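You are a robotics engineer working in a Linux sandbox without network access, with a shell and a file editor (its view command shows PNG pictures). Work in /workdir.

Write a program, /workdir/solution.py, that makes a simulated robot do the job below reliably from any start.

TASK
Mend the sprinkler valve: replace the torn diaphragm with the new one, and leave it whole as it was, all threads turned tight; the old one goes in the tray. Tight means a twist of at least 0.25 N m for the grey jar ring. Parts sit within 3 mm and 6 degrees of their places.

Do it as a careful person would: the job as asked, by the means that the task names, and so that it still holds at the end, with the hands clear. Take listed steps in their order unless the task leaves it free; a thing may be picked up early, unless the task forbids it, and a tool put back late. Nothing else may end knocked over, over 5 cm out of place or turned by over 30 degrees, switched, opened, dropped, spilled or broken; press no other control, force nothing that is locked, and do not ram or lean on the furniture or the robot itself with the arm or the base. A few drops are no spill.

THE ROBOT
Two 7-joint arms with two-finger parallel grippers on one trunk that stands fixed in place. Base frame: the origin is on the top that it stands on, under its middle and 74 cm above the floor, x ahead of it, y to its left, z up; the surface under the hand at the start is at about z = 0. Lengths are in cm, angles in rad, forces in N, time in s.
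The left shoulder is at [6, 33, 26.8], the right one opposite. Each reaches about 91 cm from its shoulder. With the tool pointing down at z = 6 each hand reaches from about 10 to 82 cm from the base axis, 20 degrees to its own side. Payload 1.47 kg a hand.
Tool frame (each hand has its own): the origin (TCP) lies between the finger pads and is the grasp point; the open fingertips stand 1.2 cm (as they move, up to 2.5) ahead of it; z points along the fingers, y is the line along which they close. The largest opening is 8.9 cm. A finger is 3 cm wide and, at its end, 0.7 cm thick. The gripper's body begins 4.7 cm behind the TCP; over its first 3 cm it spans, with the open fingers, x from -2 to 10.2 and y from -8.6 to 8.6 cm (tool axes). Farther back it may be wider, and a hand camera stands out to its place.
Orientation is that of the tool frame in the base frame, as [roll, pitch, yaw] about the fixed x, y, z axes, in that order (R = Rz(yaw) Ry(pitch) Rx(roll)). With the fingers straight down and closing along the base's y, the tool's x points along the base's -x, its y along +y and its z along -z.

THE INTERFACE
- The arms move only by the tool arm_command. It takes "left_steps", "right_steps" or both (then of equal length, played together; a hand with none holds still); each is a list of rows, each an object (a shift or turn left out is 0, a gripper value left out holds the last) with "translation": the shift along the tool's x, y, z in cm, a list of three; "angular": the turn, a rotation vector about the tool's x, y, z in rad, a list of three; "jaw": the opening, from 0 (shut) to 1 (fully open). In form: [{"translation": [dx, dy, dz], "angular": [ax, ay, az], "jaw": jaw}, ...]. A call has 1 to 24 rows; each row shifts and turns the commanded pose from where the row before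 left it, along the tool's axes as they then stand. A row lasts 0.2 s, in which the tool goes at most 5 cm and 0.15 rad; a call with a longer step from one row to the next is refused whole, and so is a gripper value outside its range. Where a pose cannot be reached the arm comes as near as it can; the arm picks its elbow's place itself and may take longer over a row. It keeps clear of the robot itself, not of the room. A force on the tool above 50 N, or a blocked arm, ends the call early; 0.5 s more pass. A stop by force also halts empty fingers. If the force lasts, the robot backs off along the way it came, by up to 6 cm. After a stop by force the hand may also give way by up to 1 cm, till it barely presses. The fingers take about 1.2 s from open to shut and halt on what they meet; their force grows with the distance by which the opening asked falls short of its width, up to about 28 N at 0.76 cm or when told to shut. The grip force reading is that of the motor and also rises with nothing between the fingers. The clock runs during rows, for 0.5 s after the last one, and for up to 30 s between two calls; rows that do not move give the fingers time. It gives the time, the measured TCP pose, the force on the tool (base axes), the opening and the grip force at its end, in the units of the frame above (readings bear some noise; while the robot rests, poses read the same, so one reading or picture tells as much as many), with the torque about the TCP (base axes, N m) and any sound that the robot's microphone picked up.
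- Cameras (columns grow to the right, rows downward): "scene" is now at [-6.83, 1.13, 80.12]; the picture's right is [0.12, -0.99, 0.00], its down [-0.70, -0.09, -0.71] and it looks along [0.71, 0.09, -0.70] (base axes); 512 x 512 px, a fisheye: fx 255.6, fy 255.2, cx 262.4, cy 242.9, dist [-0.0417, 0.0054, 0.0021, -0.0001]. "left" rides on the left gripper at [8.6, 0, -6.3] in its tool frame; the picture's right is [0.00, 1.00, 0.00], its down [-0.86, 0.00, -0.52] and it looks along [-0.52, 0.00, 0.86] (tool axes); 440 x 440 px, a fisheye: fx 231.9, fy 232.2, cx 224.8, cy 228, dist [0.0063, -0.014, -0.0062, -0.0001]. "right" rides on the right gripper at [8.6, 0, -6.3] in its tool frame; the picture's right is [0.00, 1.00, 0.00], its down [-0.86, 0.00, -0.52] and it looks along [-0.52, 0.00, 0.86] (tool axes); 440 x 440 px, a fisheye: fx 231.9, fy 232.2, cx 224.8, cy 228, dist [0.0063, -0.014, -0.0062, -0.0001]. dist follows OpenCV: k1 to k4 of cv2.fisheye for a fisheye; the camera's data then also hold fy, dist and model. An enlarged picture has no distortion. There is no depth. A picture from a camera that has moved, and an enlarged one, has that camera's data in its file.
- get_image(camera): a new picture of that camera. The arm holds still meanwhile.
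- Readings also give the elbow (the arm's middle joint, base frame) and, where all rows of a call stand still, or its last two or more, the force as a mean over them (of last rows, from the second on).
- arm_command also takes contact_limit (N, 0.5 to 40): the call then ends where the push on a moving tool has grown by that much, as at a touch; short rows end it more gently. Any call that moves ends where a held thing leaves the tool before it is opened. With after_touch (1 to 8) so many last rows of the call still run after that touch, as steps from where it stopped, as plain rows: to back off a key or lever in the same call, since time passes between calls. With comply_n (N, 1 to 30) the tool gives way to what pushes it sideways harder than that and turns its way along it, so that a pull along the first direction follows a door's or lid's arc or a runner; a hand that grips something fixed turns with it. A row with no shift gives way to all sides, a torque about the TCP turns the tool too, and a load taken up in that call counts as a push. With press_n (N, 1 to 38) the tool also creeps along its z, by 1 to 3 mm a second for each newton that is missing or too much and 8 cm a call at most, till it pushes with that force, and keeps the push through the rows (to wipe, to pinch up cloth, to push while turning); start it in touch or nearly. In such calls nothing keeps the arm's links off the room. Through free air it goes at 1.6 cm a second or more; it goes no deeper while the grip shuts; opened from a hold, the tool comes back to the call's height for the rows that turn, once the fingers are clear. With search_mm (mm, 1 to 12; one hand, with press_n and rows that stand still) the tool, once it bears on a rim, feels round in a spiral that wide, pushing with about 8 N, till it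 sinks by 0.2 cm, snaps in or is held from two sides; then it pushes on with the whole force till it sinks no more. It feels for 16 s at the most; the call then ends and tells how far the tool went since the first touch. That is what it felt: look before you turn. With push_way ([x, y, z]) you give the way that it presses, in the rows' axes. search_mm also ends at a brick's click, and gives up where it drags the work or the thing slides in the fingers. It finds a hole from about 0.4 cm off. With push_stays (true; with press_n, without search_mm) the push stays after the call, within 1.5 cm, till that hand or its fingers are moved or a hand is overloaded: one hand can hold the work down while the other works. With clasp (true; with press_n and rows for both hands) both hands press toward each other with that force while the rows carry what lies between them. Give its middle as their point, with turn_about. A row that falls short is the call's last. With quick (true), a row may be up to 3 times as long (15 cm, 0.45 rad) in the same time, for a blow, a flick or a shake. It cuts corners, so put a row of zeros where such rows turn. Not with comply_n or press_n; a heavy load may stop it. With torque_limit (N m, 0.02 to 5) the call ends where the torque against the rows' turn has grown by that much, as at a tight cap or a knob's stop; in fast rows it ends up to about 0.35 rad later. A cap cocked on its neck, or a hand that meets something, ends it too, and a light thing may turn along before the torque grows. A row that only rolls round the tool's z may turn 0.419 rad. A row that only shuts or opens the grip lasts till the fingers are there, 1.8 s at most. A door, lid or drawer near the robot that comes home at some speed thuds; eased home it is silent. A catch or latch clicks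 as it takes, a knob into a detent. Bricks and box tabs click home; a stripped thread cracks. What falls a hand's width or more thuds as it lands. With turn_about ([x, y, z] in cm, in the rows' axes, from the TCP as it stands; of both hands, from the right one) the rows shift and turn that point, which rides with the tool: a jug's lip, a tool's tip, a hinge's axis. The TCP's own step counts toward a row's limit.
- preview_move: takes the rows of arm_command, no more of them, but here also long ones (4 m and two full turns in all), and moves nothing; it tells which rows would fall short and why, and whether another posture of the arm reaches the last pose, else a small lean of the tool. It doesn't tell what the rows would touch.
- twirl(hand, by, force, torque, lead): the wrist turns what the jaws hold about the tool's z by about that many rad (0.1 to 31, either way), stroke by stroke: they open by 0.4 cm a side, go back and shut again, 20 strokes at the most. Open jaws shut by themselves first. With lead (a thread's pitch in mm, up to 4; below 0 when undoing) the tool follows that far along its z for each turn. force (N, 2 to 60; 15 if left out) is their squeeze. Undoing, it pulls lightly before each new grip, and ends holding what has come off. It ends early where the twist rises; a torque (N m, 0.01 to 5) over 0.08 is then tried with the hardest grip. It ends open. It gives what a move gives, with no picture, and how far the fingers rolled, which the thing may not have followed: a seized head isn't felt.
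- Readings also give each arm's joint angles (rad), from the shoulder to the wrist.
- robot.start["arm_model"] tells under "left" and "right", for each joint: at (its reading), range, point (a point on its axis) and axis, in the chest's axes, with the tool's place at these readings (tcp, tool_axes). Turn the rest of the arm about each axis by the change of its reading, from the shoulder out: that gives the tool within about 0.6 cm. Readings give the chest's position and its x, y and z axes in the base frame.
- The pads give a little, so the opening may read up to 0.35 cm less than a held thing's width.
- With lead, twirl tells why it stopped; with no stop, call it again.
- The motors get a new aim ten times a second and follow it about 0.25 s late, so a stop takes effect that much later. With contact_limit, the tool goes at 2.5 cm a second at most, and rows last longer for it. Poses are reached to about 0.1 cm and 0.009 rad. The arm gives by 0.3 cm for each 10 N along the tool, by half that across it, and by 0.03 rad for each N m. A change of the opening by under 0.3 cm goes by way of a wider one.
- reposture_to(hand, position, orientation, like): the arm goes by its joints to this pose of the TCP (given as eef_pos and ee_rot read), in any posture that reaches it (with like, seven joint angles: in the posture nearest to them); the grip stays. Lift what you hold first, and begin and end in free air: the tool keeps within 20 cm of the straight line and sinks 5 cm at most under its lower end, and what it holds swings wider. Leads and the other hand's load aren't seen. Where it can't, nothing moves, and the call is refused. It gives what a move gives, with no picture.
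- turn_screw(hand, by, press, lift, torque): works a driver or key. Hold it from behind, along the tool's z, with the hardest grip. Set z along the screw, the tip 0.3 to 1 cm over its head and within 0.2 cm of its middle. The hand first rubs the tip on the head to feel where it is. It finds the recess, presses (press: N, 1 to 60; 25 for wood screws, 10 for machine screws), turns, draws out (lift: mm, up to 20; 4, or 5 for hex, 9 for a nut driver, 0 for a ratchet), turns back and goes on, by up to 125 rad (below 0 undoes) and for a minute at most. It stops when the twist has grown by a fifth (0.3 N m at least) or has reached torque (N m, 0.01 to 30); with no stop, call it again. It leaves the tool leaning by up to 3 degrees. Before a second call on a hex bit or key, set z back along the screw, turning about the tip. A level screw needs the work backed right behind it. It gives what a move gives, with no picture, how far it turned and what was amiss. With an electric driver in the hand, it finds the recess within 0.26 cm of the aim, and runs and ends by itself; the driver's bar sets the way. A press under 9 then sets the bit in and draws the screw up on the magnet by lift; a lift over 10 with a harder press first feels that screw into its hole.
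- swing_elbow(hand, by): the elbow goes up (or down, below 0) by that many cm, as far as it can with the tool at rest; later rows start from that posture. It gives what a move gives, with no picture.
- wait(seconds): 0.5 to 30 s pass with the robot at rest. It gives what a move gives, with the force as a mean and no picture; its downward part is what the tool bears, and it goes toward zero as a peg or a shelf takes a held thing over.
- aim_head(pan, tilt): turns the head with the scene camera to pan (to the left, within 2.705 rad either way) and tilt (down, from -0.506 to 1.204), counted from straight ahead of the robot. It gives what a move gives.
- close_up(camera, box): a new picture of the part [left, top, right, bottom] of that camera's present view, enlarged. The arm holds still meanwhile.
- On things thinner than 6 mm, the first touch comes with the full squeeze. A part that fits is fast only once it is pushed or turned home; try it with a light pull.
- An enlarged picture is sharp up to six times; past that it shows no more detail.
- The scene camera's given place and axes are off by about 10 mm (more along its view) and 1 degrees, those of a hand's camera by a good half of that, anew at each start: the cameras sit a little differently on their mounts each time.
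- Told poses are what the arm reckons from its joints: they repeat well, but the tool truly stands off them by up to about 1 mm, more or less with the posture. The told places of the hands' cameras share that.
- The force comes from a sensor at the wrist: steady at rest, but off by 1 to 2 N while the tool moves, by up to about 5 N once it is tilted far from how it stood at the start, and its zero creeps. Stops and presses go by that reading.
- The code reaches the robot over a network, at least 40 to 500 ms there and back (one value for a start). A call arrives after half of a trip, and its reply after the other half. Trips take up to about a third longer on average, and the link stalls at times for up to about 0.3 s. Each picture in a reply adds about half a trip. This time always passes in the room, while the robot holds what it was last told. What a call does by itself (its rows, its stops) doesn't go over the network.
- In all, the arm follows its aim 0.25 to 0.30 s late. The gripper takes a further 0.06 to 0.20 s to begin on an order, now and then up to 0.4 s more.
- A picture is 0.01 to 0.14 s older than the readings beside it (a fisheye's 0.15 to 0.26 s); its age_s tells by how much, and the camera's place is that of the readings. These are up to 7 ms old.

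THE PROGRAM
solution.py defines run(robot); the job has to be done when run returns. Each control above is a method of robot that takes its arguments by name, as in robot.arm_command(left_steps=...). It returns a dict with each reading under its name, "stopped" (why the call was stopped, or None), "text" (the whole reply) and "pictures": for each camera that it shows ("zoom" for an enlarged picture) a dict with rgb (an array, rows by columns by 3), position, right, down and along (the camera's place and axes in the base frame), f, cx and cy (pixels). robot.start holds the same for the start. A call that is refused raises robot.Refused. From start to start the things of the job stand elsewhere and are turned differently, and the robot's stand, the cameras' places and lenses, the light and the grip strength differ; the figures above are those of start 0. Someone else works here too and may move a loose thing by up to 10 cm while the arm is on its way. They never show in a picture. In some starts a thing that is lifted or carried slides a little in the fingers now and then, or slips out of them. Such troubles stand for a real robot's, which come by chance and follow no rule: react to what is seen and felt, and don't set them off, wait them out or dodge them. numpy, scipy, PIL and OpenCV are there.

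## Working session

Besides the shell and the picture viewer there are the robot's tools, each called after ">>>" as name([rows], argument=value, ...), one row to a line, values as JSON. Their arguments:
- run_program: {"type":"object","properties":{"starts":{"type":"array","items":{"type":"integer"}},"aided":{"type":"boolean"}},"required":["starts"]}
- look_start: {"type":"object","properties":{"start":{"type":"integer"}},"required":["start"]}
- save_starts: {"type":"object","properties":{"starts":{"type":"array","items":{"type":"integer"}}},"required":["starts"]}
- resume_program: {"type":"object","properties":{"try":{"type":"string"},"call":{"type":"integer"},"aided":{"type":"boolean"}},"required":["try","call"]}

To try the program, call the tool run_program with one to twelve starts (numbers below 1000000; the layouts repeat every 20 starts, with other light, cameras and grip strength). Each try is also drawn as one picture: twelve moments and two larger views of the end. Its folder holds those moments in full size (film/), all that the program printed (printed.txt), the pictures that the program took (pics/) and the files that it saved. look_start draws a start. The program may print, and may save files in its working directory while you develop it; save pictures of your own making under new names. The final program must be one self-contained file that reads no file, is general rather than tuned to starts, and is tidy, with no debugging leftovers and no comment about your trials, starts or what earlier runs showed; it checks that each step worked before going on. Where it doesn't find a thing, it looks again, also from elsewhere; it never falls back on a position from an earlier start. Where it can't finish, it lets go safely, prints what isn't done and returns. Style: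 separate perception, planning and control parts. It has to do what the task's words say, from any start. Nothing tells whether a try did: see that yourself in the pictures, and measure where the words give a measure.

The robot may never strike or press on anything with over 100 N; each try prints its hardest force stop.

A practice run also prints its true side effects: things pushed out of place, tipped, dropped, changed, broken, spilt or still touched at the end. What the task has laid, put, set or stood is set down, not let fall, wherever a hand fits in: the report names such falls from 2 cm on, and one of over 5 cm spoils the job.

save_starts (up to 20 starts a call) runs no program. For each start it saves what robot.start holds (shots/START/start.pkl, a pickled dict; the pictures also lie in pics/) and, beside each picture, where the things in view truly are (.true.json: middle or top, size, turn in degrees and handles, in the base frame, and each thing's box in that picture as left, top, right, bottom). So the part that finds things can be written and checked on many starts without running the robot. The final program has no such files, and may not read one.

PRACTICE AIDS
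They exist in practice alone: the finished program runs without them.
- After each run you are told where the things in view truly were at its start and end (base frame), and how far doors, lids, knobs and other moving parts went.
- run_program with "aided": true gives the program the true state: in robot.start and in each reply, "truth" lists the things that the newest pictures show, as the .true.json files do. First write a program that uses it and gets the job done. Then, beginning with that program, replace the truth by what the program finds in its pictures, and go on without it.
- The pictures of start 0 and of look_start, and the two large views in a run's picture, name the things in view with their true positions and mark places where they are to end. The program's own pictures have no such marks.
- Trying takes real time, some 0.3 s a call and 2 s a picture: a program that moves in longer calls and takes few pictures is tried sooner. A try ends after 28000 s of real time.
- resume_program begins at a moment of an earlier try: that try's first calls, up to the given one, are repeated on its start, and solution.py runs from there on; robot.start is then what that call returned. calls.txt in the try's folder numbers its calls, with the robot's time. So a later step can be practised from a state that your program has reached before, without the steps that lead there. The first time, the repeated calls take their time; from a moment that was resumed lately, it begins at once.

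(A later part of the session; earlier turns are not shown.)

```bash
cd /workdir && cat src/a_models.py src/b_perception.py
```

```text
"""Replaces the torn diaphragm of a jar-top sprinkler valve.

The ring is unscrewed; ring, bonnet and spring are put on the mat; the torn diaphragm goes into
the tray; the new one, the spring, the bonnet and the ring go back in, and the ring is tightened.
Lengths are in cm and angles in rad. A pose is a 4 x 4 matrix, in the base frame unless noted.
"""
from collections import Counter, namedtuple
from functools import partial

import cv2
import numpy as np
from scipy import ndimage
from scipy.optimize import least_squares
from scipy.spatial.transform import Rotation


class Trouble(Exception):
    """A step did not work out."""


# ======================================================================================
# Geometry
# ======================================================================================

def frame(position=(0, 0, 0), axes=np.eye(3)):
    pose = np.eye(4)
    pose[:3, :3], pose[:3, 3] = axes, position
    return pose


def turn(x=0.0, y=0.0, z=0.0):
    """The rotation that has the given rotation vector."""
    return cv2.Rodrigues(np.array([x, y, z], float))[0]


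def angle_between(a, b):
    return np.arctan2(np.linalg.norm(np.cross(a, b)), np.dot(a, b))


def tipping(a, b):
    """The least rotation that takes the direction a to the direction b."""
    pivot = np.cross(a, b)
    return turn(*pivot / max(np.linalg.norm(pivot), 1e-9) * angle_between(a, b))


def inverse(pose):
    return frame(-pose[:3, :3].T @ pose[:3, 3], pose[:3, :3].T)


def transform(pose, points):
    return np.asarray(points) @ pose[:3, :3].T + pose[:3, 3]


def shifted(pose, x=0.0, y=0.0, z=0.0):
    return frame(pose[:3, 3] + [x, y, z], pose[:3, :3])


def at_height(pose, z):
    return shifted(pose, z=z - pose[2, 3])


def wrap(angle):
    return (angle + np.pi) % (2 * np.pi) - np.pi


def downward(heading, tilt=0.0):
    """Tool axes with the fingers pointing down and the camera on the side of `heading`; a tilt raises the camera."""
    return turn(z=heading) @ np.diag([1.0, -1.0, -1.0]) @ turn(y=tilt)


def heading_of(pose):
    return np.arctan2(pose[0, 1], -pose[1, 1])


def yaw_of(pose):
    return np.arctan2(pose[1, 0], pose[0, 0])


def is_tilted(tool):
    return abs(tool[2, 0]) > 0.3


def lean_of(pose):
    """The angle between a pose's z axis and the upright."""
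    return np.arccos(np.clip(pose[2, 2], -1, 1))


def apart(a, b):
    """The level distance between two poses."""
    return np.hypot(*(a[:2, 3] - b[:2, 3]))


def middle_of(shape, pose):
    return transform(pose, [0, 0, shape.height / 2])


def bottom_of(shape, pose):
    return transform(pose, shape.hull)[:, 2].min()


def are_alike(shape, a, b, distance):
    """Whether two poses put a shape at the same place, within a distance, and point it the same way."""
    near = np.linalg.norm(middle_of(shape, a) - middle_of(shape, b)) < distance
    return near and angle_between(a[:3, 2], b[:3, 2]) < 0.25


def resting(shape, axes, point):
    """The pose of a shape that has the given axes and lies on a surface, with its middle over a point of it."""
    pose = frame(axes=axes)
    return shifted(pose, *(point - np.r_[middle_of(shape, pose)[:2], bottom_of(shape, pose)]))


def lattice(*axes):
    return np.stack(np.meshgrid(*axes, indexing='ij'), -1)


# ======================================================================================
# Models of the parts and of the hand
# ======================================================================================

class Lathe:
    """A body of revolution about z, given by its (radius, z) profile.

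    `rims` are the corners of the profile that show as edges; `walls` are the pieces
    (radius, z, radius, z) of the profile whose silhouettes show.
    """
    CELL = 0.02
    SPACING = 0.2

    def __init__(self, profile, rims, walls):
        self.profile, self.walls = np.array(profile, float), walls
        self.radius, self.height = self.profile.max(0)
        section = np.zeros((int(self.height / self.CELL) + 12, int(self.radius / self.CELL) + 16), np.uint8)
        corners = np.round(self.profile / self.CELL + 5).astype(np.int32)
        corners[self.profile[:, 0] == 0, 0] = 0
        self.section = cv2.erode(cv2.fillPoly(section, [corners], 1), np.ones((5, 5), np.uint8)) > 0
        self.rims, self.rim_tangents = self.circles(self.profile[rims], self.SPACING)
        self.hull = self.circles(self.profile, 0.5)[0]

    @staticmethod
    def circles(corners, spacing):
        points, tangents = [], []
        for radius, z in corners[corners[:, 0] > 0]:
            a = np.linspace(0, 2 * np.pi, max(24, int(2 * np.pi * radius / spacing)), endpoint=False)
            points.append(np.c_[radius * np.cos(a), radius * np.sin(a), 0 * a + z])
            tangents.append(np.c_[-np.sin(a), np.cos(a), 0 * a])
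        return np.vstack(points), np.vstack(tangents)

    def contains(self, points):
        row = np.clip(points[..., 2] / self.CELL + 5.5, 0, self.section.shape[0] - 1)
        column = np.minimum(np.hypot(points[..., 0], points[..., 1]) / self.CELL + 5.5, self.section.shape[1] - 1)
        return self.section[row.astype(int), column.astype(int)]

    def edges(self, eye):
        """Points and tangents of the lines that can show as edges from `eye`."""
        points, tangents = [self.rims], [self.rim_tangents]
        for r0, z0, r1, z1 in self.walls:
            slope = (r1 - r0) / (z1 - z0)
            cosine = (r0 + slope * (eye[2] - z0)) / max(np.hypot(eye[0], eye[1]), 1e-6)
            if abs(cosine) > 0.8:
                continue
            z = np.arange(z0 + self.SPACING / 2, z1, self.SPACING)
            radius = r0 + slope * (z - z0)
            for a in np.arctan2(eye[1], eye[0]) + np.arccos(cosine) * np.array([1, -1]):
                points.append(np.c_[radius * np.cos(a), radius * np.sin(a), z])
                tangents.append(np.tile([slope * np.cos(a), slope * np.sin(a), 1], (len(z), 1)))
        return np.vstack(points), np.vstack(tangents)


class Coil:
    """A right-handed coil spring with closed ends, standing on z = 0."""

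    def __init__(self, radius, wire, height, turns):
        self.wire, self.radius, self.height = wire, radius + wire, height
        t = np.linspace(0, turns, 25 * turns)
        end, closed = 1.12 * wire, 3.75 * wire
        z = np.interp(t, [0, 1, turns - 1, turns], [end, closed, height - closed, height - end])
        self.line = np.c_[radius * np.cos(2 * np.pi * t), radius * np.sin(2 * np.pi * t), z]
        self.tangents = np.gradient(self.line, axis=0)
        self.tangents /= np.linalg.norm(self.tangents, axis=1, keepdims=True)
        self.profile = np.array([[self.radius, 0], [self.radius, height]])
        self.hull = Lathe.circles(self.profile, 0.5)[0]

    def contains(self, points):
        return np.zeros(points.shape[:-1], bool)

    def edges(self, eye):
        across = np.cross(self.tangents, eye - self.line)
        across *= self.wire / np.linalg.norm(across, axis=1, keepdims=True)
        points = np.vstack([self.line + across, self.line - across])
        rays = (eye - points) / np.linalg.norm(eye - points, axis=1, keepdims=True)
        offsets = self.line - points[:, None]
        ahead = np.einsum('ijk,ik->ij', offsets, rays)
        behind_wire = (ahead > 0.25) & ((offsets ** 2).sum(2) - ahead ** 2 < (1.5 * self.wire) ** 2)
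        seen = ~behind_wire.any(1)
        return points[seen], np.vstack([self.tangents, self.tangents])[seen]


class Plate:
    """The top of a box that stands on z = 0."""

    def __init__(self, length, width, height):
        corners = np.array([[-1, -1], [1, -1], [1, 1], [-1, 1], [-1, -1]]) * [length / 2, width / 2]
        sides = [np.linspace(a, b, int(np.hypot(*(b - a)) / 0.4))[2:-2] for a, b in zip(corners, corners[1:])]
        self.points = np.pad(np.vstack(sides), ((0, 0), (0, 1)), constant_values=height)
        self.tangents = np.pad(np.vstack([np.gradient(side, axis=0) for side in sides]), ((0, 0), (0, 1)))

    def contains(self, points):
        return np.zeros(points.shape[:-1], bool)

    def edges(self, eye):
        return self.points, self.tangents


class Stack:
    """Shapes on a common axis, each with the height of its foot."""

    def __init__(self, layers):
        self.layers = layers
        self.height = max(foot + shape.height for shape, foot in layers)

    def contains(self, points):
        return np.any([shape.contains(points - [0, 0, foot]) for shape, foot in self.layers], axis=0)

    def edges(self, eye):
        found = [(shape.edges(eye - [0, 0, foot]), foot) for shape, foot in self.layers if isinstance(shape, Lathe)]
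        return np.vstack([e[0] + [0, 0, foot] for e, foot in found]), np.vstack([e[1] for e, _ in found])


class Fingers:
    """The hand at a given opening, in the tool frame."""

    def __init__(self, gap):
        self.gap = gap
        self.tip = np.interp(gap, [0, 2.5, 5.8, 7.5, 8.9], [2.45, 2.4, 2.0, 1.65, 1.2])

    def contains(self, points):
        out, back = np.abs(points[..., 1]) - self.gap / 2, self.tip - points[..., 2]
        thickness = np.where(back > 1, 1.6 + np.clip(1.8 * (back - 3.5), 0, 3.6), 0.85)
        return (np.abs(points[..., 0]) < 1.56) & (out > -0.06) & (out < thickness) & (back > -0.1)

    def underside(self):
        """Points on the fingers, their links, the palm, the camera and the wrist."""
        half, flare = self.gap / 2, np.linspace(0, 2.1, 6)
        pieces = [lattice(np.linspace(-1.5, 1.5, 5), [half, half + 0.7], [self.tip]),
                  lattice(np.linspace(-1.5, 1.5, 5), [half + 1.2], [self.tip - 1]),
                  *[np.c_[0 * flare + x, half + 1.3 + 1.8 * flare, self.tip - 3.8 - flare] for x in (-0.8, 0.8)],
                  lattice([-2.2, 0, 2.2], np.linspace(0, 5.2, 5), [-4.7]),
                  lattice(np.linspace(6, 10.4, 4), [0, 2.2], [-4.7]),
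                  lattice([-2.2, 2.2, 6, 10.4], [0, 2.2], [-7.2, -9.7]),
                  lattice([-2.2, 2.2], [5.2], [-7.2, -9.7]),
                  lattice([-5.8, -4], [0, 2], [-7.5, -10]),
                  lattice([-5.5, 0, 5.5], [0, 5.5], [-13, -21, -29])]
        side = np.vstack([piece.reshape(-1, 3) for piece in pieces])
        return np.vstack([side, side * [1, -1, 1]])


RING_SHAPE = Lathe([(2.55, 0), (2.85, 0), (2.85, 1.85), (2.715, 2), (1.93, 2), (1.875, 1.93), (1.82, 1.76),
                    (2.55, 1.76)], rims=[0, 3, 4, 5, 6], walls=[(2.92, 0.1, 2.92, 1.8)])
BONNET_SHAPE = Lathe([(0, 2.6), (1.4, 2.6), (1.55, 0), (2.05, 0), (2.05, 0.64), (2.42, 0.64), (2.42, 1), (1.81, 1.03),
                      (1.655, 2.8), (1.4, 3.05), (1.2, 3.05), (1.2, 5.5), (1.05, 5.7), (0, 5.7)],
                     rims=[2, 3, 5, 6, 7, 8, 11, 12], walls=[(1.81, 1.03, 1.655, 2.8), (1.2, 4.1, 1.2, 5.5)])
SPRING_SHAPE = Coil(radius=0.758, wire=0.08, height=2.2, turns=6)
DIAPHRAGM_SHAPE = Lathe([(0, 0), (1.1, 0), (1.1, 0.88), (2.06, 0.9), (2.06, 1.15), (1.85, 1.15), (1.78, 1.3),
                         (1.7, 1.15), (1.37, 1.15), (1.37, 1.4), (0.6, 1.4), (0.6, 3.07), (0.455, 3.2), (0, 3.2)],
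                        rims=[1, 3, 4, 9, 10, 11, 12], walls=[(0.6, 1.4, 0.6, 3.07), (1.1, 0, 1.1, 0.88)])
COLOURED = Lathe.circles(np.array([[1.0, 1.4], [0.6, 2.2], [0.6, 2.8], [0.3, 3.2]]), 0.2)[0]    # its plate and stem
BODY_SHAPE = Lathe([(0, 0), (1.5, 0), (1.5, 6), (2.4, 6.9), (2.4, 8.9), (2.36, 8.96), (2.215, 8.96), (2.14, 8.8),
                    (2.14, 8.03), (1.75, 8.03), (1.75, 6.5), (0, 6.5)],
                   rims=[5, 6, 7, 8], walls=[(2.4, 7.5, 2.4, 8.8)])

# seat: height of the foot in the valve; entry: how much higher it first meets its guide;
# grip: height of the TCP over the foot; width: the opening that holds it; squeeze: the opening asked for;
# belt: between which heights it is taken, at its widest, when it has toppled;
# rests: the leans at which it can lie on a table.
Part = namedtuple('Part', 'name shape seat entry grip width squeeze belt rests')
RING = Part('jar ring', RING_SHAPE, 8.45, 1.1, 2.5, 5.8, 0.0, (0.5, 1.4), (0, np.pi / 2, np.pi))
BONNET = Part('bonnet', BONNET_SHAPE, 8.35, 0.65, 5.55, 2.44, 0.0, (0.8, 0.85), (0, 1.83, np.pi))
SPRING = Part('spring', SPRING_SHAPE, 8.5, 1.8, 3.1, 1.68, 1.3, (0.35, 1.85), (0, np.pi / 2))
TORN = Part('torn diaphragm', DIAPHRAGM_SHAPE, 7.1, 1.0, 4.45, 1.2, 0.0, (1.0, 1.05), (0, 0.75, 2.22))
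NEW = TORN._replace(name='new diaphragm')

RING_HOME = 7.7             # height of the ring's foot when it is screwed down
PITCH = 0.25
BOARD = (26.0, 8.6, 1.6)    # length, width and height of the valve's board
PIPES = (25.0, 4.8, 6.6)    # the room that the pipes take up on it
TRAY = (11.0, 9.0, 2.4)
TRAY_FLOOR = 0.4

MAX_GAP = 8.9
TILTS = (-0.53, 0.96)       # how far the hand may tilt at the table, with its camera down and up
SLIDE = 2.2                 # how far a held part may slide along the fingers
WRIST = 25.0                # how far behind the TCP the wrist lies
SHOULDERS = {'left': np.array([6.0, 33.0]), 'right': np.array([6.0, -33.0])}
MAST = [(0.0, 5.1, 5.0), (0.0, 4.2, 11.0), (-1.0, 3.2, 45.0)]   # the head's mast, as cylinders: x, radius and height
BRACKET = ((-0.8, 0.0, 10.0), (8.2, 2.5, 1.2))                  # the plate that juts out of it: middle and half size
NOMINAL_MOUNT = frame([8.6, 0, -6.3], turn(y=-0.5439) @ turn(z=np.pi / 2))


# ======================================================================================
# Perception
# ======================================================================================

EDGE_CONTRAST = 0.04    # the gradient of log colour at which an edge counts half
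PROPPED = 0.3           # how much an edge under a part typically tips it
SEEN = {RING: 0.53, BONNET: 0.53, SPRING: 0.47, TORN: 0.45, NEW: 0.45}     # the least support for a sighting

Sighting = namedtuple('Sighting', 'pose support')


def camera_pose(picture):
    return frame(picture['position'], np.c_[picture['right'], picture['down'], picture['along']])


def direction_bins(normals, count):
    return np.round(np.arctan2(normals[:, 1], normals[:, 0]) * count / np.pi).astype(int) % count


class View:
    """An enlarged (pinhole) picture with its camera's pose and, for a hand camera, the hand's."""

    def __init__(self, picture, camera, tool=None, gap=MAX_GAP):
        self.rgb, self.f = picture['rgb'], picture['f']
        self.centre = np.array([picture['cx'], picture['cy']])
        self.camera, self.tool = camera, tool
        self.screens = [] if tool is None else [(Fingers(gap), tool)]
        colour = cv2.GaussianBlur(np.log(self.rgb.astype(np.float32) + 14), (0, 0), 1.1)
        grey = colour.mean(2, keepdims=True)
        colour = grey + 2.5 * (colour - grey)
        self.gradients = [cv2.Sobel(colour, cv2.CV_32F, dx, 1 - dx, scale=1 / 8) for dx in (1, 0)]
        self.oriented = None

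    def reduced(self, factor):
        """The same view with fewer pixels."""
        rgb = cv2.resize(self.rgb, None, fx=factor, fy=factor, interpolation=cv2.INTER_AREA)
        cx, cy = (self.centre + 0.5) * factor - 0.5
< truncated lines 337-404 >
...edges(pixels, normals, 1.0)
        found = np.minimum(1, weights / 0.3) * (np.abs(offsets) < 1.2)
        bins = direction_bins(normals, 4)
        return float(np.mean(np.bincount(bins, found, 4) / np.maximum(8, np.bincount(bins, minlength=4))))

    def best_shift(self, pixels, normals, reach):
        """The shift of an outline, within `reach` pixels, that covers the most edges; and how well."""
        margin = 200
        if self.oriented is None:
            self.oriented = []
            for a in np.arange(8, dtype=np.float32) * np.float32(np.pi / 8):
                strength = self.edge_strength(*self.gradients, np.cos(a), np.sin(a))
                strength = cv2.dilate(strength / (strength + EDGE_CONTRAST), np.ones((3, 3), np.uint8))
                self.oriented.append(np.pad(strength, margin))
        reach = 2 * int(min(reach, margin) / 2)
        votes = np.zeros((reach + 1, reach + 1), np.float32)
        for (u, v), k in zip(np.round(pixels).astype(int) + margin, direction_bins(normals, 8)):
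            votes += self.oriented[k][v - reach:v + reach + 1:2, u - reach:u + reach + 1:2]
        row, column = np.unravel_index(votes.argmax(), votes.shape)
        return 2 * np.array([column, row]) - reach, votes.max() / max(len(pixels), 40)

    def colours(self, points):
        """Masks of mat, wood, red and blue at a grid of points, and of those that are in the picture."""
        pixels = self.project(points).astype(np.float32)
        rgb = cv2.remap(cv2.GaussianBlur(self.rgb, (0, 0), 0.8), pixels, None, cv2.INTER_LINEAR)
        red, green, blue = np.moveaxis(np.log(rgb.astype(np.float32) + 6), -1, 0)
        shown = self.shows(pixels)
        over_red, over_blue = green - red, green - blue
        greenish = shown & (np.minimum(over_red, over_blue) > 0.07)
        tint = [np.median(c[greenish]) if greenish.sum() > 50 else 0.2 for c in (over_red, over_blue)]
        redder, bluer = tint[0] - over_red, tint[1] - over_blue
        return {'shown': shown,
                'mat': shown & (redder < 0.55 * tint[0]) & (bluer < 0.65 * tint[1]),
                'wood': shown & (redder > 0.2) & (redder < 0.6) & (bluer < 0.02),
                'red': shown & (redder > 0.42) & (bluer > 0.02),
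                'blue': shown & (bluer > 0.45) & (redder < 0.1)}


def fit_edges(shape, views, place, spread, values=None, reaches=(5, 3, 2, 1.5), screens=()):
    """Adjusts some values till a shape's edges lie on those of the views.

    place(values, view) gives the poses of the camera and of the shape; `spread` is how far
    each value is expected to be from zero.
    """
    values = np.zeros(len(spread)) if values is None else values
    for reach in reaches:
        matches = []
        for view in views:
            camera, pose = place(values, view)
            points, pixels, normals = view.outline(shape, pose, screens, camera)
            if len(points):
                offsets, weights = view.nearest_edges(pixels, normals, reach)
                matches.append((view, points, pixels + offsets[:, None] * normals, weights[:, None] * normals))

        def misfit(trial):
            errors = [trial / spread * 0.25]
            for view, points, targets, normals in matches:
                camera, pose = place(trial, view)
                errors.append(((view.project(transform(pose, points), camera) - targets) * normals).sum(1))
            return np.concatenate(errors)

        values = least_squares(misfit, values, x_scale=spread, loss='cauchy', f_scale=reach / 4, max_nfev=12).x
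    return values


def slide_onto(view, shape, pose, reach, screens=()):
    """A pose moved level by up to `reach` to where its outline covers the most edges; and how well."""
    points, pixels, normals = view.outline(shape, pose, screens)
    if len(points) < 20:
        return pose, 0.0
    middle = transform(pose, points.mean(0))
    shift, votes = view.best_shift(pixels, normals, reach * view.scale(middle))
    ray = view.camera[:3, :3] @ np.r_[(view.project(middle) + shift - view.centre) / view.f, 1]
    eye = view.camera[:3, 3]
    return shifted(pose, *(eye + ray * (middle[2] - eye[2]) / ray[2] - middle)), votes


LEVEL = np.array([0.5, 0.5, 1e-4, 1e-5, 1e-5, 1.0])     # spreads for a thing that stands on a known surface
FREE = np.array([0.5, 0.5, 0.5, 0.15, 0.15, 1.0])


def refine(views, shape, pose, spread=LEVEL, screens=(), reaches=(5, 3, 2, 1.5), axes=np.eye(3)):
    """The pose near the given one that fits the views best.

    `spread` is how far it may shift along the three `axes`, tip about its own x and y, and spin about its own z.
    """
    spin = 1.0 if isinstance(shape, (Coil, Plate)) else 0.0

    def moved(values):
        return frame(pose[:3, 3] + axes @ values[:3], pose[:3, :3] @ turn(*values[3:5]) @ turn(z=spin * values[5]))

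    found = moved(fit_edges(shape, views, lambda values, view: (view.camera, moved(values)),
                            np.array(spread, float), None, reaches, screens))
    return Sighting(found, np.mean([view.support(shape, found, screens) for view in views]))


def locate(view, shape, guesses, reach, spread=LEVEL, screens=(), spins=8):
    """Looks for a shape within `reach` of any of the guessed poses."""
    if isinstance(shape, Coil):
        guesses = [guess @ frame(axes=turn(z=a)) for guess in guesses for a in np.arange(spins) * 2 * np.pi / spins]
    tries = sorted((slide_onto(view, shape, guess, reach, screens) for guess in guesses), key=lambda t: -t[1])
    sightings = []
    for pose, _ in tries[:3]:
        pose = slide_onto(view, shape, pose, 0.4, screens)[0]
        sightings.append(refine([view], shape, pose, spread, screens))
    return max(sightings, key=lambda sighting: sighting.support)


def locate_tumbled(view, part, point, reach, screens):
    """Looks within `reach` of a point on a surface for a part; gives a sighting for each way it can lie."""
    shape = part.shape
    coarse = view.reduced(min(1.0, 45 / (np.hypot(shape.radius, shape.height / 2) * view.scale(point))))
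    propped = [rest + extra for rest in part.rests for extra in (-PROPPED, PROPPED) if 0 < rest + extra < np.pi]
    for lean in (*part.rests, *propped):
        guesses = [resting(shape, turn(z=yaw) @ turn(y=lean), point)
                   for yaw in np.arange(0, 2 * np.pi, 0.26 / max(np.sin(lean), 0.04))]
        spread = [0.5, 0.5, 1e-4, 0.15 * np.sin(lean) + 1e-5, 0.15 if lean in propped else 1e-5, 1.0]
        rough = locate(coarse, shape, guesses, reach, spread, screens, spins=2).pose
        yield locate(view, shape, [rough], 0.4, FREE, screens)


def best_placed(view, shape, poses, screens):
    """That of some poses whose outline covers the most edges."""
    return max(poses, key=lambda pose: view.best_shift(*view.outline(shape, pose, screens)[1:], 2)[1])


def triangulate(first, second, shape, pose, screens):
    """Takes a pose seen in one view along its line of sight to where a second view bears it out, and fits both."""
    ray = middle_of(shape, pose) - first.camera[:3, 3]
    slides = [shifted(pose, *ray / np.linalg.norm(ray) * depth) for depth in np.arange(-2.5, 2.5, 0.1)]
    return refine([first, second], shape, best_placed(second, shape, slides, screens), FREE, screens, (8, 5, 3, 2, 1.5))


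def grounded(view, shape, pose, floor):
    """A sighted pose slid along the line of sight onto a surface, where it is close to lying on that."""
    ray = middle_of(shape, pose) - view.camera[:3, 3]
    drop = floor - bottom_of(shape, pose)
    if abs(drop) > 0.45:
        return pose
    pose = shifted(pose, *ray * drop / ray[2])
    return frame([*middle_of(shape, pose)[:2], floor]) if lean_of(pose) < 0.1 else pose


def track_held(view, shape, expected, screens):
    """Finds a held shape, which may have slid along the fingers or been pushed askew."""
    axes = view.tool[:3, :3]
    slides = [shifted(expected, *axes[:, 2] * depth) for depth in np.arange(-1.0, SLIDE, 0.05)]
    likeliest = best_placed(view, shape, slides, screens)
    slid = refine([view], shape, likeliest, [1e-4, 0.1, 0.5, 1e-5, 1e-5, 1], screens, axes=axes)
    middle = frame([0, 0, shape.height / 2])
    tipped = [slid.pose @ middle @ frame(axes=turn(*slid.pose[:3, :3].T @ axes[:, 1] * a)) @ inverse(middle)
              for a in (0, -0.15, 0.15, -0.3, 0.3)]
    askew = locate(view, shape, tipped, 1.0, FREE, screens, spins=1)
    return askew if askew.support > slid.support + 0.05 else slid


class Calibration:
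    """Finds a hand camera's mount and the valve's axis together, from views of the valve."""
    SPREAD = np.array([0.7, 0.7, 0.7, 0.012, 0.012, 0.012, 2.0, 2.0])

    def __init__(self, shape, guess):
        self.shape, self.guess = shape, guess
        self.values = np.zeros(8)
        self.views, self.anchors = [], []

    def mount(self, values=None):
        values = self.values if values is None else values
        return NOMINAL_MOUNT @ frame(values[:3], turn(*values[3:6]))

    def valve(self, values=None):
        return shifted(self.guess, *(self.values if values is None else values)[6:])

    def place(self, values, view):
        return view.tool @ self.mount(values), self.valve(values)

    def add(self, view, reach):
        """Takes in a view in which the valve may be up to `reach` off its expected place."""
        view.camera = self.place(self.values, view)[0]
        tries = [slide_onto(view, self.shape, shifted(self.valve(), z=z), reach) for z in (-1, 0, 1)]
        pose = slide_onto(view, self.shape, max(tries, key=lambda t: t[1])[0], 0.5)[0]
        pose = refine([view], self.shape, pose, [0.5, 0.5, 1, 0.02, 0.02, 1], reaches=(6, 4, 3, 2)).pose
        if view.support(self.shape, pose) < 0.4:
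            return False
        points = view.outline(self.shape, pose)[0][::10]
        self.views.append(view)
        self.anchors.append((points, view.project(transform(pose, points))))

        def misfit(values):
            errors = [values / self.SPREAD]
            for seen, (local, pixels) in zip(self.views, self.anchors):
                camera, valve = self.place(values, seen)
                errors.append(0.3 * (seen.project(transform(valve, local), camera) - pixels).ravel())
            return np.concatenate(errors)

        self.values = least_squares(misfit, self.values, x_scale=self.SPREAD).x
        return True

    def finish(self):
        """Fits all views at once and gives the support of each."""
        self.values = fit_edges(self.shape, self.views, self.place, self.SPREAD, self.values, (4, 3, 2, 1.5))
        for view in self.views:
            view.camera = self.place(self.values, view)[0]
        return [view.support(self.shape, self.valve()) for view in self.views]


def mount_as_told(looks):
    """The hand camera's mount that its pictures' data imply, from pairs of the tool's reading and the camera's pose.

    The two also differ by a small level shift, which is fitted along.
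    """
    mounts = np.array([inverse(tool) @ camera for tool, camera in looks])
    system = np.vstack([np.c_[np.eye(3), tool[:2, :3].T] for tool, _ in looks] + [0.25 * np.eye(5)[3:]])
    place = np.linalg.lstsq(system, np.r_[mounts[:, :3, 3].ravel(), 0, 0], rcond=None)[0][:3]
    return frame(place, Rotation.from_matrix(mounts[:, :3, :3]).mean().as_matrix())


def inside_box(points, pose, size, margin=0.0):
    """Which points lie over a level rectangle."""
    local = np.abs((points[..., :2] - pose[:2, 3]) @ pose[:2, :2])
    return (local[..., 0] < size[0] / 2 + margin) & (local[..., 1] < size[1] / 2 + margin)


def find_rectangle(points, filled, edged, size):
    """The pose of the rectangle that best fits a top-down grid of evidence, and a score up to 1.

    `filled` is 1 where the thing's colour shows, -1 where it doesn't and 0 where that is unknown;
    `edged` is the same for the colour that is wanted just inside the rectangle's border.
    """
    cell = points[1, 0, 0] - points[0, 0, 0]
    half = int((np.hypot(*size[:2]) / 2 + 1.5) / cell)
    patch = lattice(*[np.arange(-half, half + 1) * cell] * 2)

    def best_at(angle):
        pose = frame(axes=turn(z=angle))
        core, body, around = (inside_box(patch, pose, size, m).astype(np.float32) for m in (-1.2, 0, 1.2))
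        layers = [(filled, body), (edged, body - core), (-filled, around - body)]
        scores = sum(cv2.filter2D(image.astype(np.float32), -1, kernel / kernel.sum(), borderType=cv2.BORDER_CONSTANT)
                     for image, kernel in layers) / 3
        peak = np.unravel_index(scores.argmax(), scores.shape)
        return float(scores[peak]), angle, points[peak][:2]

    _, angle, _ = max((best_at(a) for a in np.radians(np.arange(0, 180, 6))), key=lambda t: t[0])
    score, angle, middle = max((best_at(angle + a) for a in np.radians(np.arange(-4, 5))), key=lambda t: t[0])
    return Sighting(frame([*middle, 0], turn(z=angle)), score)


def find_board(view, points):
    colours = view.colours(points + [0, 0, BOARD[2]])
    shown = colours['shown']
    return find_rectangle(points, shown - 2.0 * colours['mat'], 2.0 * colours['wood'] - shown, BOARD)


def find_tray(view, points, hidden=False):
    low, high = view.colours(points), view.colours(points + [0, 0, TRAY[2]])
    red = (2.0 * (low['red'] & high['red']) - (low['shown'] & high['shown'])) * ~np.asarray(hidden)
    return find_rectangle(points, red, red, TRAY)


def patch_around(pose, half, cell):
    """A top-down grid of points on the mat."""
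    steps = np.arange(-half, half + cell / 2, cell)
    return lattice(pose[0, 3] + steps, pose[1, 3] + steps, [0.0])[:, :, 0]


def is_recognised(views, part, sighting, screens, expected=True):
    """Whether a sighting is good enough; a diaphragm's plate and stem must have their colour too.

    More is asked of one that was not `expected` there: a clearer colour, or very good edges where that is hidden.
    """
    if sighting.support < SEEN[part] or part not in (NEW, TORN):
        return sighting.support >= SEEN[part]
    points = transform(sighting.pose, COLOURED)
    hues = []
    for view in views:
        pixels = view.project(points)
        seen = view.shows(pixels) & view.in_sight(points, [(part.shape, sighting.pose), *screens], view.camera[:3, 3])
        red, _, blue = cv2.remap(view.rgb, pixels[None].astype(np.float32), None, cv2.INTER_LINEAR)[0].T + 6.0
        hues += list((blue / red if part is NEW else red / blue)[seen])
    if len(hues) < 12:
        return expected or sighting.support > 0.62
    return np.percentile(hues, 70) > (1.3 if expected else 1.6)


def blobs(points, mask, smallest, largest):
    """The middles of a top-down mask's patches whose areas lie within the given bounds."""
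    area = (points[1, 0, 0] - points[0, 0, 0]) ** 2
    labels, count = ndimage.label(mask, np.ones((3, 3)))
    patches = (points[labels == k] for k in range(1, count + 1))
    return [frame(patch.mean(0)) for patch in patches if smallest <= len(patch) * area <= largest]
```

```bash
cd /workdir && cat src/e_job.py | head -330
```

```text
# ======================================================================================
# The job
# ======================================================================================

STROKE = 3.0
TIGHT = 0.45        # N m
ATTEMPTS = 8        # at picking a part up
SETBACKS = 6        # that one step may suffer
BROKEN_FIT = (ValueError, cv2.error)    # what a fit raises on a picture that gives it nothing to go by

Step = namedtuple('Step', 'name action essential', defaults=[True])


class Job:
    def __init__(self, robot):
        self.link = Link(robot)
        self.link.settle()
        self.arms = [Arm(self.link, 'left'), Arm(self.link, 'right')]
        self.table = Table()
        self.surveyed = self.binned = self.tight = self.checked = False

    # ---- getting about ----------------------------------------------------------------

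    def rest(self, arm):
        """Takes an arm up and out to its own side."""
        aside = frame([40, arm.sign * 54, max(36.0, arm.aim[2, 3])], downward(arm.sign * 0.55))
        if not self.surveyed or self.travel([aside]) is None:
            arm.move(at_height(arm.aim, aside[2, 3]))
            arm.move(aside)

    def travel(self, tools, rise=0.0, tries=8):
        """Goes to `rise` over the first of the tool poses that is in reach and gives that pose, else None."""
        arm = self.arm
        obstacles = self.table.obstacles()
        remaining = list(tools)
        for _ in range(min(tries, len(remaining))):
            tool = remaining.pop(0)
            for route in plan_routes(obstacles, arm.side, arm.aim, standoff(tool, rise), arm.body()):
                if arm.can_follow([*route, tool]):
                    try:
                        for stop in route:
                            arm.keep_elbow_up()
                            arm.move(stop)
                        return tool
                    except FellShort:
                        break
            remaining.sort(key=lambda other: np.trace(other[:3, :3].T @ tool[:3, :3]) > 2.85)
        return None

    def hover(self, place, height, shunned_eye=None):
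        """Goes over or next to a place so that the camera sees it, not as from a given eye; tells whether it could."""
        arm, point = self.arm, place[:3, 3]
        for spot in (place, in_the_open(place, 7)):
            tools = [tool_over(spot, heading, height) for heading in headings_at(arm.side, spot)]
            tools = [tool for tool in tools if transform(inverse(tool), point)[0] > -4]
            if shunned_eye is not None:
                tools = [tool for tool in tools
                         if angle_between((tool @ NOMINAL_MOUNT)[:3, 3] - point, shunned_eye - point) > 0.45]
            if self.travel(rank_tools(self.table.obstacles(), arm.side, tools, arm.gap, point)) is not None:
                return True
        return False

    def open_for(self, width):
        """Sets the empty fingers for a thing of that width; lifts them first if they would meet something."""
        arm = self.arm
        swept = np.vstack([Fingers(gap).underside() for gap in np.linspace(arm.gap, opening_for(width), 8)])
        if self.table.obstacles().room(transform(arm.aim, swept)).min() < 0.5:
            arm.move(standoff(arm.aim, 4))
        arm.set_gap(opening_for(width))

    def use(self, arm):
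        """Changes to an arm, and calibrates its camera if that has not been done."""
        if arm is not self.arm:
            self.rest(self.arm)
            self.arm = arm
        if arm.valve is None:
            self.calibrate()

    def other_arm(self):
        return self.arms[self.arm is self.arms[0]]

    # ---- looking ----------------------------------------------------------------------

    def head_view(self, point, radius):
        camera = camera_pose(self.link.robot.get_image(camera='scene')['pictures']['scene'])
        picture = self.link.close_up('scene', transform(inverse(camera), point), radius)
        return View(picture, camera_pose(picture))

    def survey(self):
        """Finds the valve, the tray and the new diaphragm with the head camera and maps the table."""
        table = self.table = Table()
        for arm in self.arms:
            self.rest(arm)
        for pan, tilt in ((0, 1.19), (0.4, 1.0), (-0.4, 1.0)):
            self.link.act('aim_head', pan=pan, tilt=tilt)
            wide = self.head_view([27, 0, 0], 50)
            board = find_board(wide, Table.POINTS)
            close = self.head_view(board.pose[:3, 3] + [0, 0, 10], 8)
            valve = locate(close, table.stack(), [board.pose], 3, FREE * 0.3)
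            if board.support > 0.25 and valve.support > 0.35:
                break
        else:
            raise Trouble('the valve was not found')
        table.board = frame([*valve.pose[:2, 3], 0], board.pose[:3, :3])
        table.clutter += 20 * (Table.POINTS[..., 0] > board.pose[0, 3] + 14)
        self.use(self.arm)
        wide.camera = shifted(wide.camera, *(self.arm.valve - valve.pose)[:3, 3])
        table.board = frame(self.arm.valve[:3, 3], board.pose[:3, :3])
        table.board = refine([wide], Plate(*BOARD), table.board, [1e-4] * 5 + [0.1]).pose
        tray = find_tray(wide, Table.POINTS)
        table.tray = tray.pose if tray.support > 0.4 else None
        table.survey(wide)
        blue = blobs(Table.POINTS, wide.colours(Table.POINTS + [0, 0, 1.6])['blue'], 1, 16)
        blue = [pose for pose in blue if not table.on_card(pose)]
        if blue:
            table.loose[NEW] = min(blue, key=lambda pose: apart(pose, table.board))
            table.survey(wide)
        else:
            table.lose(NEW, table.board)
        self.surveyed = True

    def calibrate(self):
        """Looks at the valve from several sides to learn its place and the hand camera's."""
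        arm, shape = self.arm, self.table.stack()
        calibration = Calibration(shape, frame(self.table.board[:3, 3]))
        arm.set_gap(MAX_GAP)
        poses = [(0, 12, 0), (0, 4, -1.9), (0, 4, 1.9), (5, 5, 0), (0, 2, 0), (0, 7, 1), (-4, 5, -1), (0, 9, -0.5)]
        for aside, rise, twist in poses:
            valve = calibration.valve()
            height = shape.height + (rise if calibration.views else max(rise, 9))
            if self.travel([tool_over(valve, outward(arm.side, valve) + twist, height) @ frame([0, aside, 0])]) is None:
                continue
            doubt = 2.0 if calibration.views else 4.5
            calibration.add(arm.look(valve[:3, 3] + [0, 0, shape.height - 3], 3.2 + 0.8 * doubt), doubt)
            arm.mount = calibration.mount()
            self.table.board = frame(calibration.valve()[:3, 3], self.table.board[:3, :3])
            if len(calibration.views) >= 5 and np.median(calibration.finish()) > 0.5:
                arm.adopt(calibration)
                return
        raise Trouble(f'the {arm.side} camera could not be calibrated on the valve')

    def screens(self, part):
        return [(self.table.stack(without=part), self.arm.valve)]

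    def seat_of(self, part):
        return shifted(self.arm.valve, z=part.seat)

    def look_at(self, part, pose, reach):
        shape = part.shape
        return self.arm.look(middle_of(shape, pose), max(shape.radius, shape.height / 2) + reach + 0.5)

    def sight(self, part, guess, reach, upright=None):
        """Looks for a part near a pose with the hand camera; gives its pose or None.

        `upright` tells that it stands level at the guessed height; it is taken from the guess if left out.
        """
        upright = lean_of(guess) < 1e-3 if upright is None else upright
        view = self.look_at(part, guess, reach)
        found = locate(view, part.shape, [guess], reach, LEVEL if upright else FREE, self.screens(part))
        if not is_recognised([view], part, found, self.screens(part)):
            return None
        floor = self.table.floor(middle_of(part.shape, found.pose))
        return found.pose if upright else grounded(view, part.shape, found.pose, floor)

    def is_seated(self, part, foot):
        pose = self.sight(part, shifted(self.arm.valve, z=foot), 0.5, upright=False)
        return pose is not None and abs(pose[2, 3] - foot) < 0.3 and lean_of(pose) < 0.08

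    def vantage_points(self, first):
        """Goes over a place and then over the rest of the table, giving a wide view from each."""
        spots = [frame([x, self.table.board[1, 3] + y, 0]) for x in (14, 36) for y in (-34, -16, 0, 16)]
        for spot in [first] + sorted(spots, key=lambda spot: apart(spot, first)):
            if self.hover(frame([max(spot[0, 3], 17), spot[1, 3], 0]), 24):
                yield spot, self.arm.look(spot[:3, 3], 19)

    def examine(self, part, point):
        """Looks at a point from two sides for a part that may lie in any way; gives its pose or None."""
        table, shape, screens = self.table, part.shape, self.screens(part)

        def candidates(near, reach):
            view = self.look_at(part, frame(near), reach + 1)
            return view, [found for found in locate_tumbled(view, part, near, reach, screens)
                          if found.support > 0.9 * SEEN[part] and table.allows(part, found.pose)]

        far, first = candidates(point, 3.5)
        if not first:
            return None
        near = np.r_[middle_of(shape, max(first, key=lambda found: found.support).pose)[:2], point[2]]
        if not self.hover(frame(near), 10 + shape.height, far.camera[:3, 3]):
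            return None
        close, second = candidates(near, 2.5)
        fits = ([triangulate(far, close, shape, found.pose, screens) for found in first]
                + [triangulate(close, far, shape, found.pose, screens) for found in second])
        for found in sorted(fits, key=lambda fit: -fit.support):
            if is_recognised([far, close], part, found, screens, expected=False) and table.allows(part, found.pose):
                return grounded(close, shape, found.pose, table.floor(middle_of(shape, found.pose)))
        return None

    def search(self, part):
        """Finds a lost part, be it in the valve, on it or anywhere on the table."""
        table, last, seat = self.table, self.table.lost[part], self.seat_of(part)
        self.open_for(part.width)
        near_valve = apart(last, seat) < 7
        if near_valve and self.hover(seat, part.grip + 6) and self.is_seated(part, part.seat):
            table.put_inside(part)
            return
        for spot, view in self.vantage_points(last):
            for point in table.hiding_places(view, spot) + [seat[:3, 3]] * int(near_valve and apart(spot, seat) < 20):
                pose = self.examine(part, point)
                if pose is not None:
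                    table.put_loose(part, pose)
                    return
        raise Trouble(f'the {part.name} was not found')

    def keep_track(self, part, reach):
        """Looks at a loose part again, and searches for it if it has gone; tells whether it was still there."""
        seen = self.sight(part, self.table.place_of(part), reach)
        if seen is None:
            self.table.lose(part, self.table.place_of(part))
            self.search(part)
        else:
            self.table.loose[part] = seen
        return seen is not None

    def find_tray(self):
        first = self.table.board if self.table.tray is None else self.table.tray
        for spot, view in self.vantage_points(first):
            points = patch_around(spot, 20, 0.4)
            held = [] if self.arm.part is None else [(self.arm.part.shape, view.tool @ self.arm.grip)]
            tray = find_tray(view, points, view.screened(points, held))
            if tray.support > 0.55:
                self.table.tray = tray.pose
                return
        raise Trouble('the tray was not found')

    def check_grip(self):
        """Measures anew how the held part sits in the fingers."""
        arm = self.arm
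        arm.settle()
        view = self.look_at(arm.part, arm.pose @ arm.grip, 0.7)
        found = track_held(view, arm.part.shape, view.tool @ arm.grip, self.screens(arm.part))
        if found.support > SEEN[arm.part]:
            arm.grip = inverse(view.tool) @ found.pose

    # ---- handling ---------------------------------------------------------------------

    def lower_onto(self, tool, force):
        """Feels its way down to a grasp; tells whether it got there."""
        return not self.arm.feel(tool, force, 0.4) or self.arm.pose[2, 3] < tool[2, 3] + 0.3

    def take(self, part, pose, grasp):
        """Shuts the fingers on a part; tells whether they hold it.

        In a rough grasp the part may swing round, and so be held narrower than planned.
        """
        arm = self.arm
        arm.set_gap(max(part.squeeze, grasp.width - 0.7) if grasp.kind == SLANTED else part.squeeze)
        least = part.squeeze + 0.2 if grasp.kind == ANYHOW else grasp.width - 0.3
        if not least < arm.gap < grasp.width + 0.15:
            arm.set_gap(opening_for(grasp.width))
            return False
        seen = self.sight(part, pose, 0.5)
        arm.hold(part, pose if seen is None else seen, grasp.kind)
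        return True

    def check_seat(self, part):
        """Lifts the open hand off a part in the valve and makes sure that the part is seated."""
        self.arm.move(shifted(self.arm.aim, z=4))
        if not self.is_seated(part, part.seat):
            self.table.lose(part, self.arm.valve)
            raise Trouble(f'the {part.name} is not seated')

    def take_from_valve(self, part):
        arm, seat = self.arm, self.seat_of(part)
        self.open_for(part.width)
        tools = [tool_over(seat, outward(arm.side, seat) + twist, part.grip) for twist in (0, 1, -1)]
        tool = self.travel(tools, rise=4)
        if tool is None:
            raise Trouble('the valve is out of reach')
        if not (self.lower_onto(tool, 6) and self.take(part, seat, Grasp(tool, part.width, UPRIGHT))):
            self.check_seat(part)
            raise Trouble(f'the fingers did not get hold of the {part.name}')
        self.lift_out()

    def lift(self, rise):
        """Draws the held part straight up, or puts it back if it catches; tells whether it came free."""
        arm, start = self.arm, self.arm.aim
        if not arm.feel(shifted(start, z=rise), 8, 0.4):
            return True
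        arm.feel(shifted(start, z=-0.5), 12)
        arm.release()
        return False

    def lift_out(self):
        """Lifts the held part till it is clear of the valve."""
        arm, part = self.arm, self.arm.part
        self.table.inside.remove(part)
        if not self.lift(self.table.stack().height + 1.0 - (arm.aim @ arm.grip)[2, 3]):
            self.table.put_inside(part)
            raise Trouble(f'the {part.name} caught on the valve')

    def reach_for(self, part, failed, rough):
        """Goes over the best grasp of a loose part that is in reach and gives it, else None.

        Headings like those that have `failed` come last, as do those from which the bonnet can't be turned back.
        """
        arm, pose = self.arm, self.table.place_of(part)
        shunned = failed + [outward(arm.side, arm.valve) + yaw_of(pose) + np.pi] * (part is BONNET)
        grasps = rank_grasps(self.table, arm.side, part, pose, rough)
        grasps.sort(key=lambda grasp: sum(abs(wrap(heading_of(grasp.tool) - heading)) < 0.6 for heading in shunned))
        if not grasps:
            return None
        widths = [grasp.width for grasp in grasps]
        self.open_for(min(widths))
        tool = self.travel([grasp.tool for grasp in grasps], rise=6)
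        chosen = next((grasp for grasp in grasps if grasp.tool is tool), None)
        if chosen is not None and chosen.width > min(widths):
            arm.set_gap(opening_for(chosen.width))
        return chosen

    def pick_up(self, part):
        """Takes a loose part with the arm that reaches it; roughly if neither reaches a proper grasp."""
        table, shape, failed, out_of_reach = self.table, part.shape, [], Counter()
        for _ in range(ATTEMPTS):
            arm, pose = self.arm, table.place_of(part)
            grasp = self.reach_for(part, failed, rough=out_of_reach[arm] > 0)
            if grasp is None:
                out_of_reach[arm] += 1
                if out_of_reach[self.other_arm()] > 1:
```

```bash
cd /workdir && sed -n 330,600p src/e_job.py
```

```text
                if out_of_reach[self.other_arm()] > 1:
                    break
                if out_of_reach[self.other_arm()] < out_of_reach[arm]:
                    self.use(self.other_arm())
                continue
            if not self.keep_track(part, 2.0):
                failed.append(heading_of(grasp.tool))
                continue
            seen = table.place_of(part)
            if not are_alike(shape, seen, pose, 0.8):
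                continue
            tool = shifted(grasp.tool, *(middle_of(shape, seen) - middle_of(shape, pose)))
            arm.move(standoff(tool, 6))
            if self.lower_onto(tool, 5):
                pose = self.sight(part, seen, 1.0)
                if pose is None and grasp.kind != UPRIGHT:
                    pose = seen
                in_place = pose is not None and are_alike(shape, pose, seen, 0.4)
                if in_place and self.take(part, pose, grasp) and self.lift(1.5):
                    del table.loose[part]
                    arm.move(standoff(arm.aim, 4.5))
                    return
            failed.append(heading_of(tool))
            arm.move(standoff(tool, 6))
        table.lose(part, table.place_of(part))
        raise Trouble(f'the {part.name} could not be picked up')

    def set_down(self, place, slack):
        """Stands the held part on a place; tells whether it met the surface there, at most `slack` too high."""
        arm, part = self.arm, self.arm.part
        tools = rank_tools(self.table.obstacles(), arm.side,
                           [arm.tool_for(place, heading) for heading in headings_at(arm.side, place)],
                           opening_for(arm.grasp.width), place[:3, 3] + [0, 0, part.shape.height])
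        tool = self.travel(tools, rise=6.5, tries=4)
        if tool is None:
            return False
        self.check_grip()
        tool = arm.tool_for(place, heading_of(tool))
        arm.move(shifted(tool, z=6.5))
        touched = arm.feel(shifted(tool, z=1.0), 5, 0.4) or arm.feel(shifted(tool, z=-0.8), 2.5)
        hand_sunk = max(0.0, place[2, 3] - transform(tool, Fingers(arm.gap).underside())[:, 2].min())
        if not touched or arm.pose[2, 3] > tool[2, 3] + hand_sunk + slack:
            arm.move(shifted(tool, z=6.5))
            return False
        stood = arm.pose @ arm.grip
        self.table.loose[part] = frame([*stood[:2, 3], place[2, 3]], turn(z=yaw_of(stood)))
        arm.release()
        arm.move(shifted(arm.aim, z=5))
        self.keep_track(part, 1.0)
        return True

    def park(self):
        part = self.arm.part
        for attempt, spot in zip(range(10), self.table.parking_spots(part)):
            if self.set_down(spot, min(0.3 + 0.3 * attempt, 1.2)):
                return
        raise Trouble(f'no place was found for the {part.name}')

    def fetch(self, part):
        """Sees to it that the hand holds that part upright, or nothing; a toppled part is stood up first."""
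        for _ in range(ATTEMPTS):
            if self.arm.part is not None and (self.arm.part is not part or self.arm.grasp.kind != UPRIGHT):
                self.park()
            if self.arm.part is part:
                return
            self.pick_up(part)
        raise Trouble(f'the {part.name} could not be stood up')

    def insert(self):
        """Lowers the held part onto its seat in the valve; the bonnet is turned as it was at first."""
        arm, part = self.arm, self.arm.part
        seat = self.seat_of(part)
        clear = self.table.stack().height + SLIDE + 1.0 - part.seat
        middle = outward(arm.side, seat)
        as_it_was = np.clip(wrap(heading_of(arm.aim) - yaw_of(arm.aim @ arm.grip) - middle), -2.55, 2.55)
        twists = [as_it_was] * (part is BONNET) + [0, 1, -1]
        tool = self.travel([arm.tool_for(seat, middle + twist) for twist in twists], rise=clear)
        if tool is None:
            raise Trouble('the valve is out of reach')

        def over_seat(height):
            return shifted(arm.tool_for(seat, heading_of(tool)), z=height)

        def gap_to_seat():
            return (arm.pose @ arm.grip)[2, 3] - part.seat

        self.check_grip()
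        arm.move(over_seat(clear))
        for attempt in range(4):
            arm.feel(over_seat(part.entry + 0.5), 4, 0.4)
            self.check_grip()
            arm.move(over_seat(part.entry + 0.5))
            arm.line_up(seat)
            arm.feel(shifted(arm.aim, z=-part.entry - 0.7), 2.5)
            if gap_to_seat() > 0.25:
                arm.press(6, **({'comply_n': 1} if attempt < 2 else {'search_mm': 3}))
            if gap_to_seat() <= 0.25:
                return
            arm.move(shifted(arm.aim, z=part.entry + 0.5 - gap_to_seat()))
        self.park()
        raise Trouble(f'the {part.name} did not go in')

    # ---- the ring's thread ------------------------------------------------------------

    def grip_ring(self, twist):
        """Takes the ring on the valve, with the wrist turned by `twist`."""
        arm = self.arm
        arm.set_gap(opening_for(RING.width))
        height = self.table.ring_foot + RING.grip
        tool = tool_over(arm.valve, outward(arm.side, arm.valve) + twist, height)
        if apart(arm.aim, tool) < 0.6 and abs(arm.aim[2, 3] - height) < 1.2:
            arm.move(tool_over(arm.valve, heading_of(arm.aim), height))
            arm.roll(wrap(heading_of(arm.aim) - outward(arm.side, arm.valve)) - twist)
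        elif self.travel([tool], rise=6) is None or not self.lower_onto(tool, 6):
            raise Trouble('the fingers did not get down to the ring')
        arm.set_gap(RING.squeeze)
        if abs(arm.gap - RING.width) > 0.3:
            arm.set_gap(opening_for(RING.width))
            raise Trouble('the fingers did not get hold of the ring')

    def turn_ring(self, angle, **options):
        """Gives the ring one stroke; tells whether that was stopped."""
        self.grip_ring(angle / 2)
        stopped = self.arm.roll(angle, rate=0.3, lead=PITCH, **options)
        self.table.ring_foot = np.clip(self.table.ring_foot - PITCH * angle / (2 * np.pi), RING_HOME, RING.seat)
        return stopped

    def unscrew_ring(self):
        arm = self.arm
        for _ in range(16):
            self.turn_ring(-STROKE)
            if not arm.feel(shifted(arm.aim, z=0.6), 5):
                arm.hold(RING, frame(transform(arm.pose, [0, 0, RING.grip])))
                self.lift_out()
                return
        raise Trouble('the ring did not come off')

    def let_go_of_ring(self):
        self.arm.set_gap(opening_for(RING.width))
        self.arm.move(shifted(self.arm.aim, z=4))

    def tighten_ring(self):
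        """Screws the ring down, makes sure that it is home and not cocked, and only then turns it tight."""
        arm = self.arm
        for _ in range(12):
            if self.turn_ring(STROKE, torque_limit=0.12):
                break
        self.let_go_of_ring()
        if not self.is_seated(RING, RING_HOME):
            self.unscrew_ring()
            raise Trouble('the ring did not go down on its thread')
        self.table.ring_foot = RING_HOME
        self.grip_ring(STROKE / 2)
        reply = self.link.act('twirl', hand=arm.side, by=4, force=30, torque=TIGHT, lead=10 * PITCH)
        arm.aim = arm.pose
        self.let_go_of_ring()
        if 'rose to the torque' not in reply['text'] or not self.is_seated(RING, RING_HOME):
            raise Trouble('the ring is not tight')
        self.tight = True

    # ---- the steps --------------------------------------------------------------------

    def take_out(self, part):
        self.fetch(None)
        if part is RING:
            self.unscrew_ring()
        else:
            self.take_from_valve(part)

    def discard(self):
        if self.is_binned():
            self.check_tray()
            return
        self.fetch(TORN)
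        for attempt in range(4):
            self.find_tray()
            if self.set_down(frame([*self.table.tray[:2, 3], TRAY_FLOOR]), 0.3 + 0.3 * attempt):
                self.check_tray()
                return
        raise Trouble('the tray could not be reached')

    def is_binned(self):
        pose = self.table.loose.get(TORN)
        return pose is not None and self.table.in_tray(middle_of(TORN.shape, pose)) and bottom_of(TORN.shape, pose) < 1

    def check_tray(self):
        """Makes sure that the torn diaphragm lies in the tray."""
        self.binned = False
        self.find_tray()
        self.keep_track(TORN, 1.0)
        if not self.is_binned():
            raise Trouble('the torn diaphragm is not in the tray')
        self.binned, self.checked = True, self.tight

    def install(self, part):
        self.fetch(part)
        self.insert()
        self.arm.release()
        self.table.put_inside(part)
        self.check_seat(part)

    def remaining(self):
        """The steps that are still to be done, in their order."""
        table, steps = self.table, []
        if not self.surveyed:
            steps.append(Step('find the valve', self.survey))
        steps += [Step(f'find the {part.name}', partial(self.search, part), part is not TORN) for part in table.lost]
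        steps += [Step(f'lift the {part.name} off the valve', partial(self.fetch, part))
                  for part, pose in table.loose.items() if table.on_valve(pose)]
        if TORN in table.inside:
            steps += [Step(f'take out the {part.name}', partial(self.take_out, part)) for part in table.inside[::-1]]
        if not self.binned:
            steps.append(Step('put the torn diaphragm in the tray', self.discard, False))
        steps += [Step(f'put in the {part.name}', partial(self.install, part))
                  for part in (NEW, SPRING, BONNET, RING) if TORN in table.inside or part not in table.inside]
        if not self.tight:
            steps.append(Step('tighten the ring', self.tighten_ring))
        if self.binned and not self.checked:
            steps.append(Step('check the tray', self.check_tray, False))
        return steps

    def work(self):
        """Goes through the steps till none is left or one that the rest depend on has failed too often.

        The other arm takes over at every second setback of a step.
        """
        setbacks, stuck = Counter(), False
        while True:
            steps = [step for step in self.remaining() if step.essential or setbacks[step.name] < SETBACKS]
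            if not steps or setbacks[steps[0].name] >= SETBACKS:
                return
            step = steps[0]
            try:
                if stuck:
                    stuck = False
                    self.fetch(None)
                    self.use(self.other_arm())
                else:
                    step.action()
            except (Trouble, *BROKEN_FIT) as trouble:
                print(f'{step.name}: {trouble}')
                setbacks[step.name] += 1
                if isinstance(trouble, Dropped):
                    self.table.lose(trouble.part, trouble.place)
                else:
                    stuck = self.surveyed and setbacks[step.name] % 2 == 0

    def let_go(self):
        """Lowers a part that is still held onto whatever is below."""
        if self.arm.part is not None:
            self.arm.feel(at_height(self.arm.aim, 2), 4, 0.4)
            self.arm.release()

    def finish(self):
        """Puts down what is still held and takes the hand clear."""
        for action in (partial(self.fetch, None), self.let_go, partial(self.rest, self.arm)):
            try:
                action()
            except (Trouble, *BROKEN_FIT) as trouble:
                print(trouble)


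def run(robot):
    job = Job(robot)
    try:
        job.work()
    finally:
        job.finish()
    undone = [step.name for step in job.remaining()]
    print('Not done: ' + '; '.join(undone) if undone else 'The valve is mended and the torn diaphragm is in the tray.')
```

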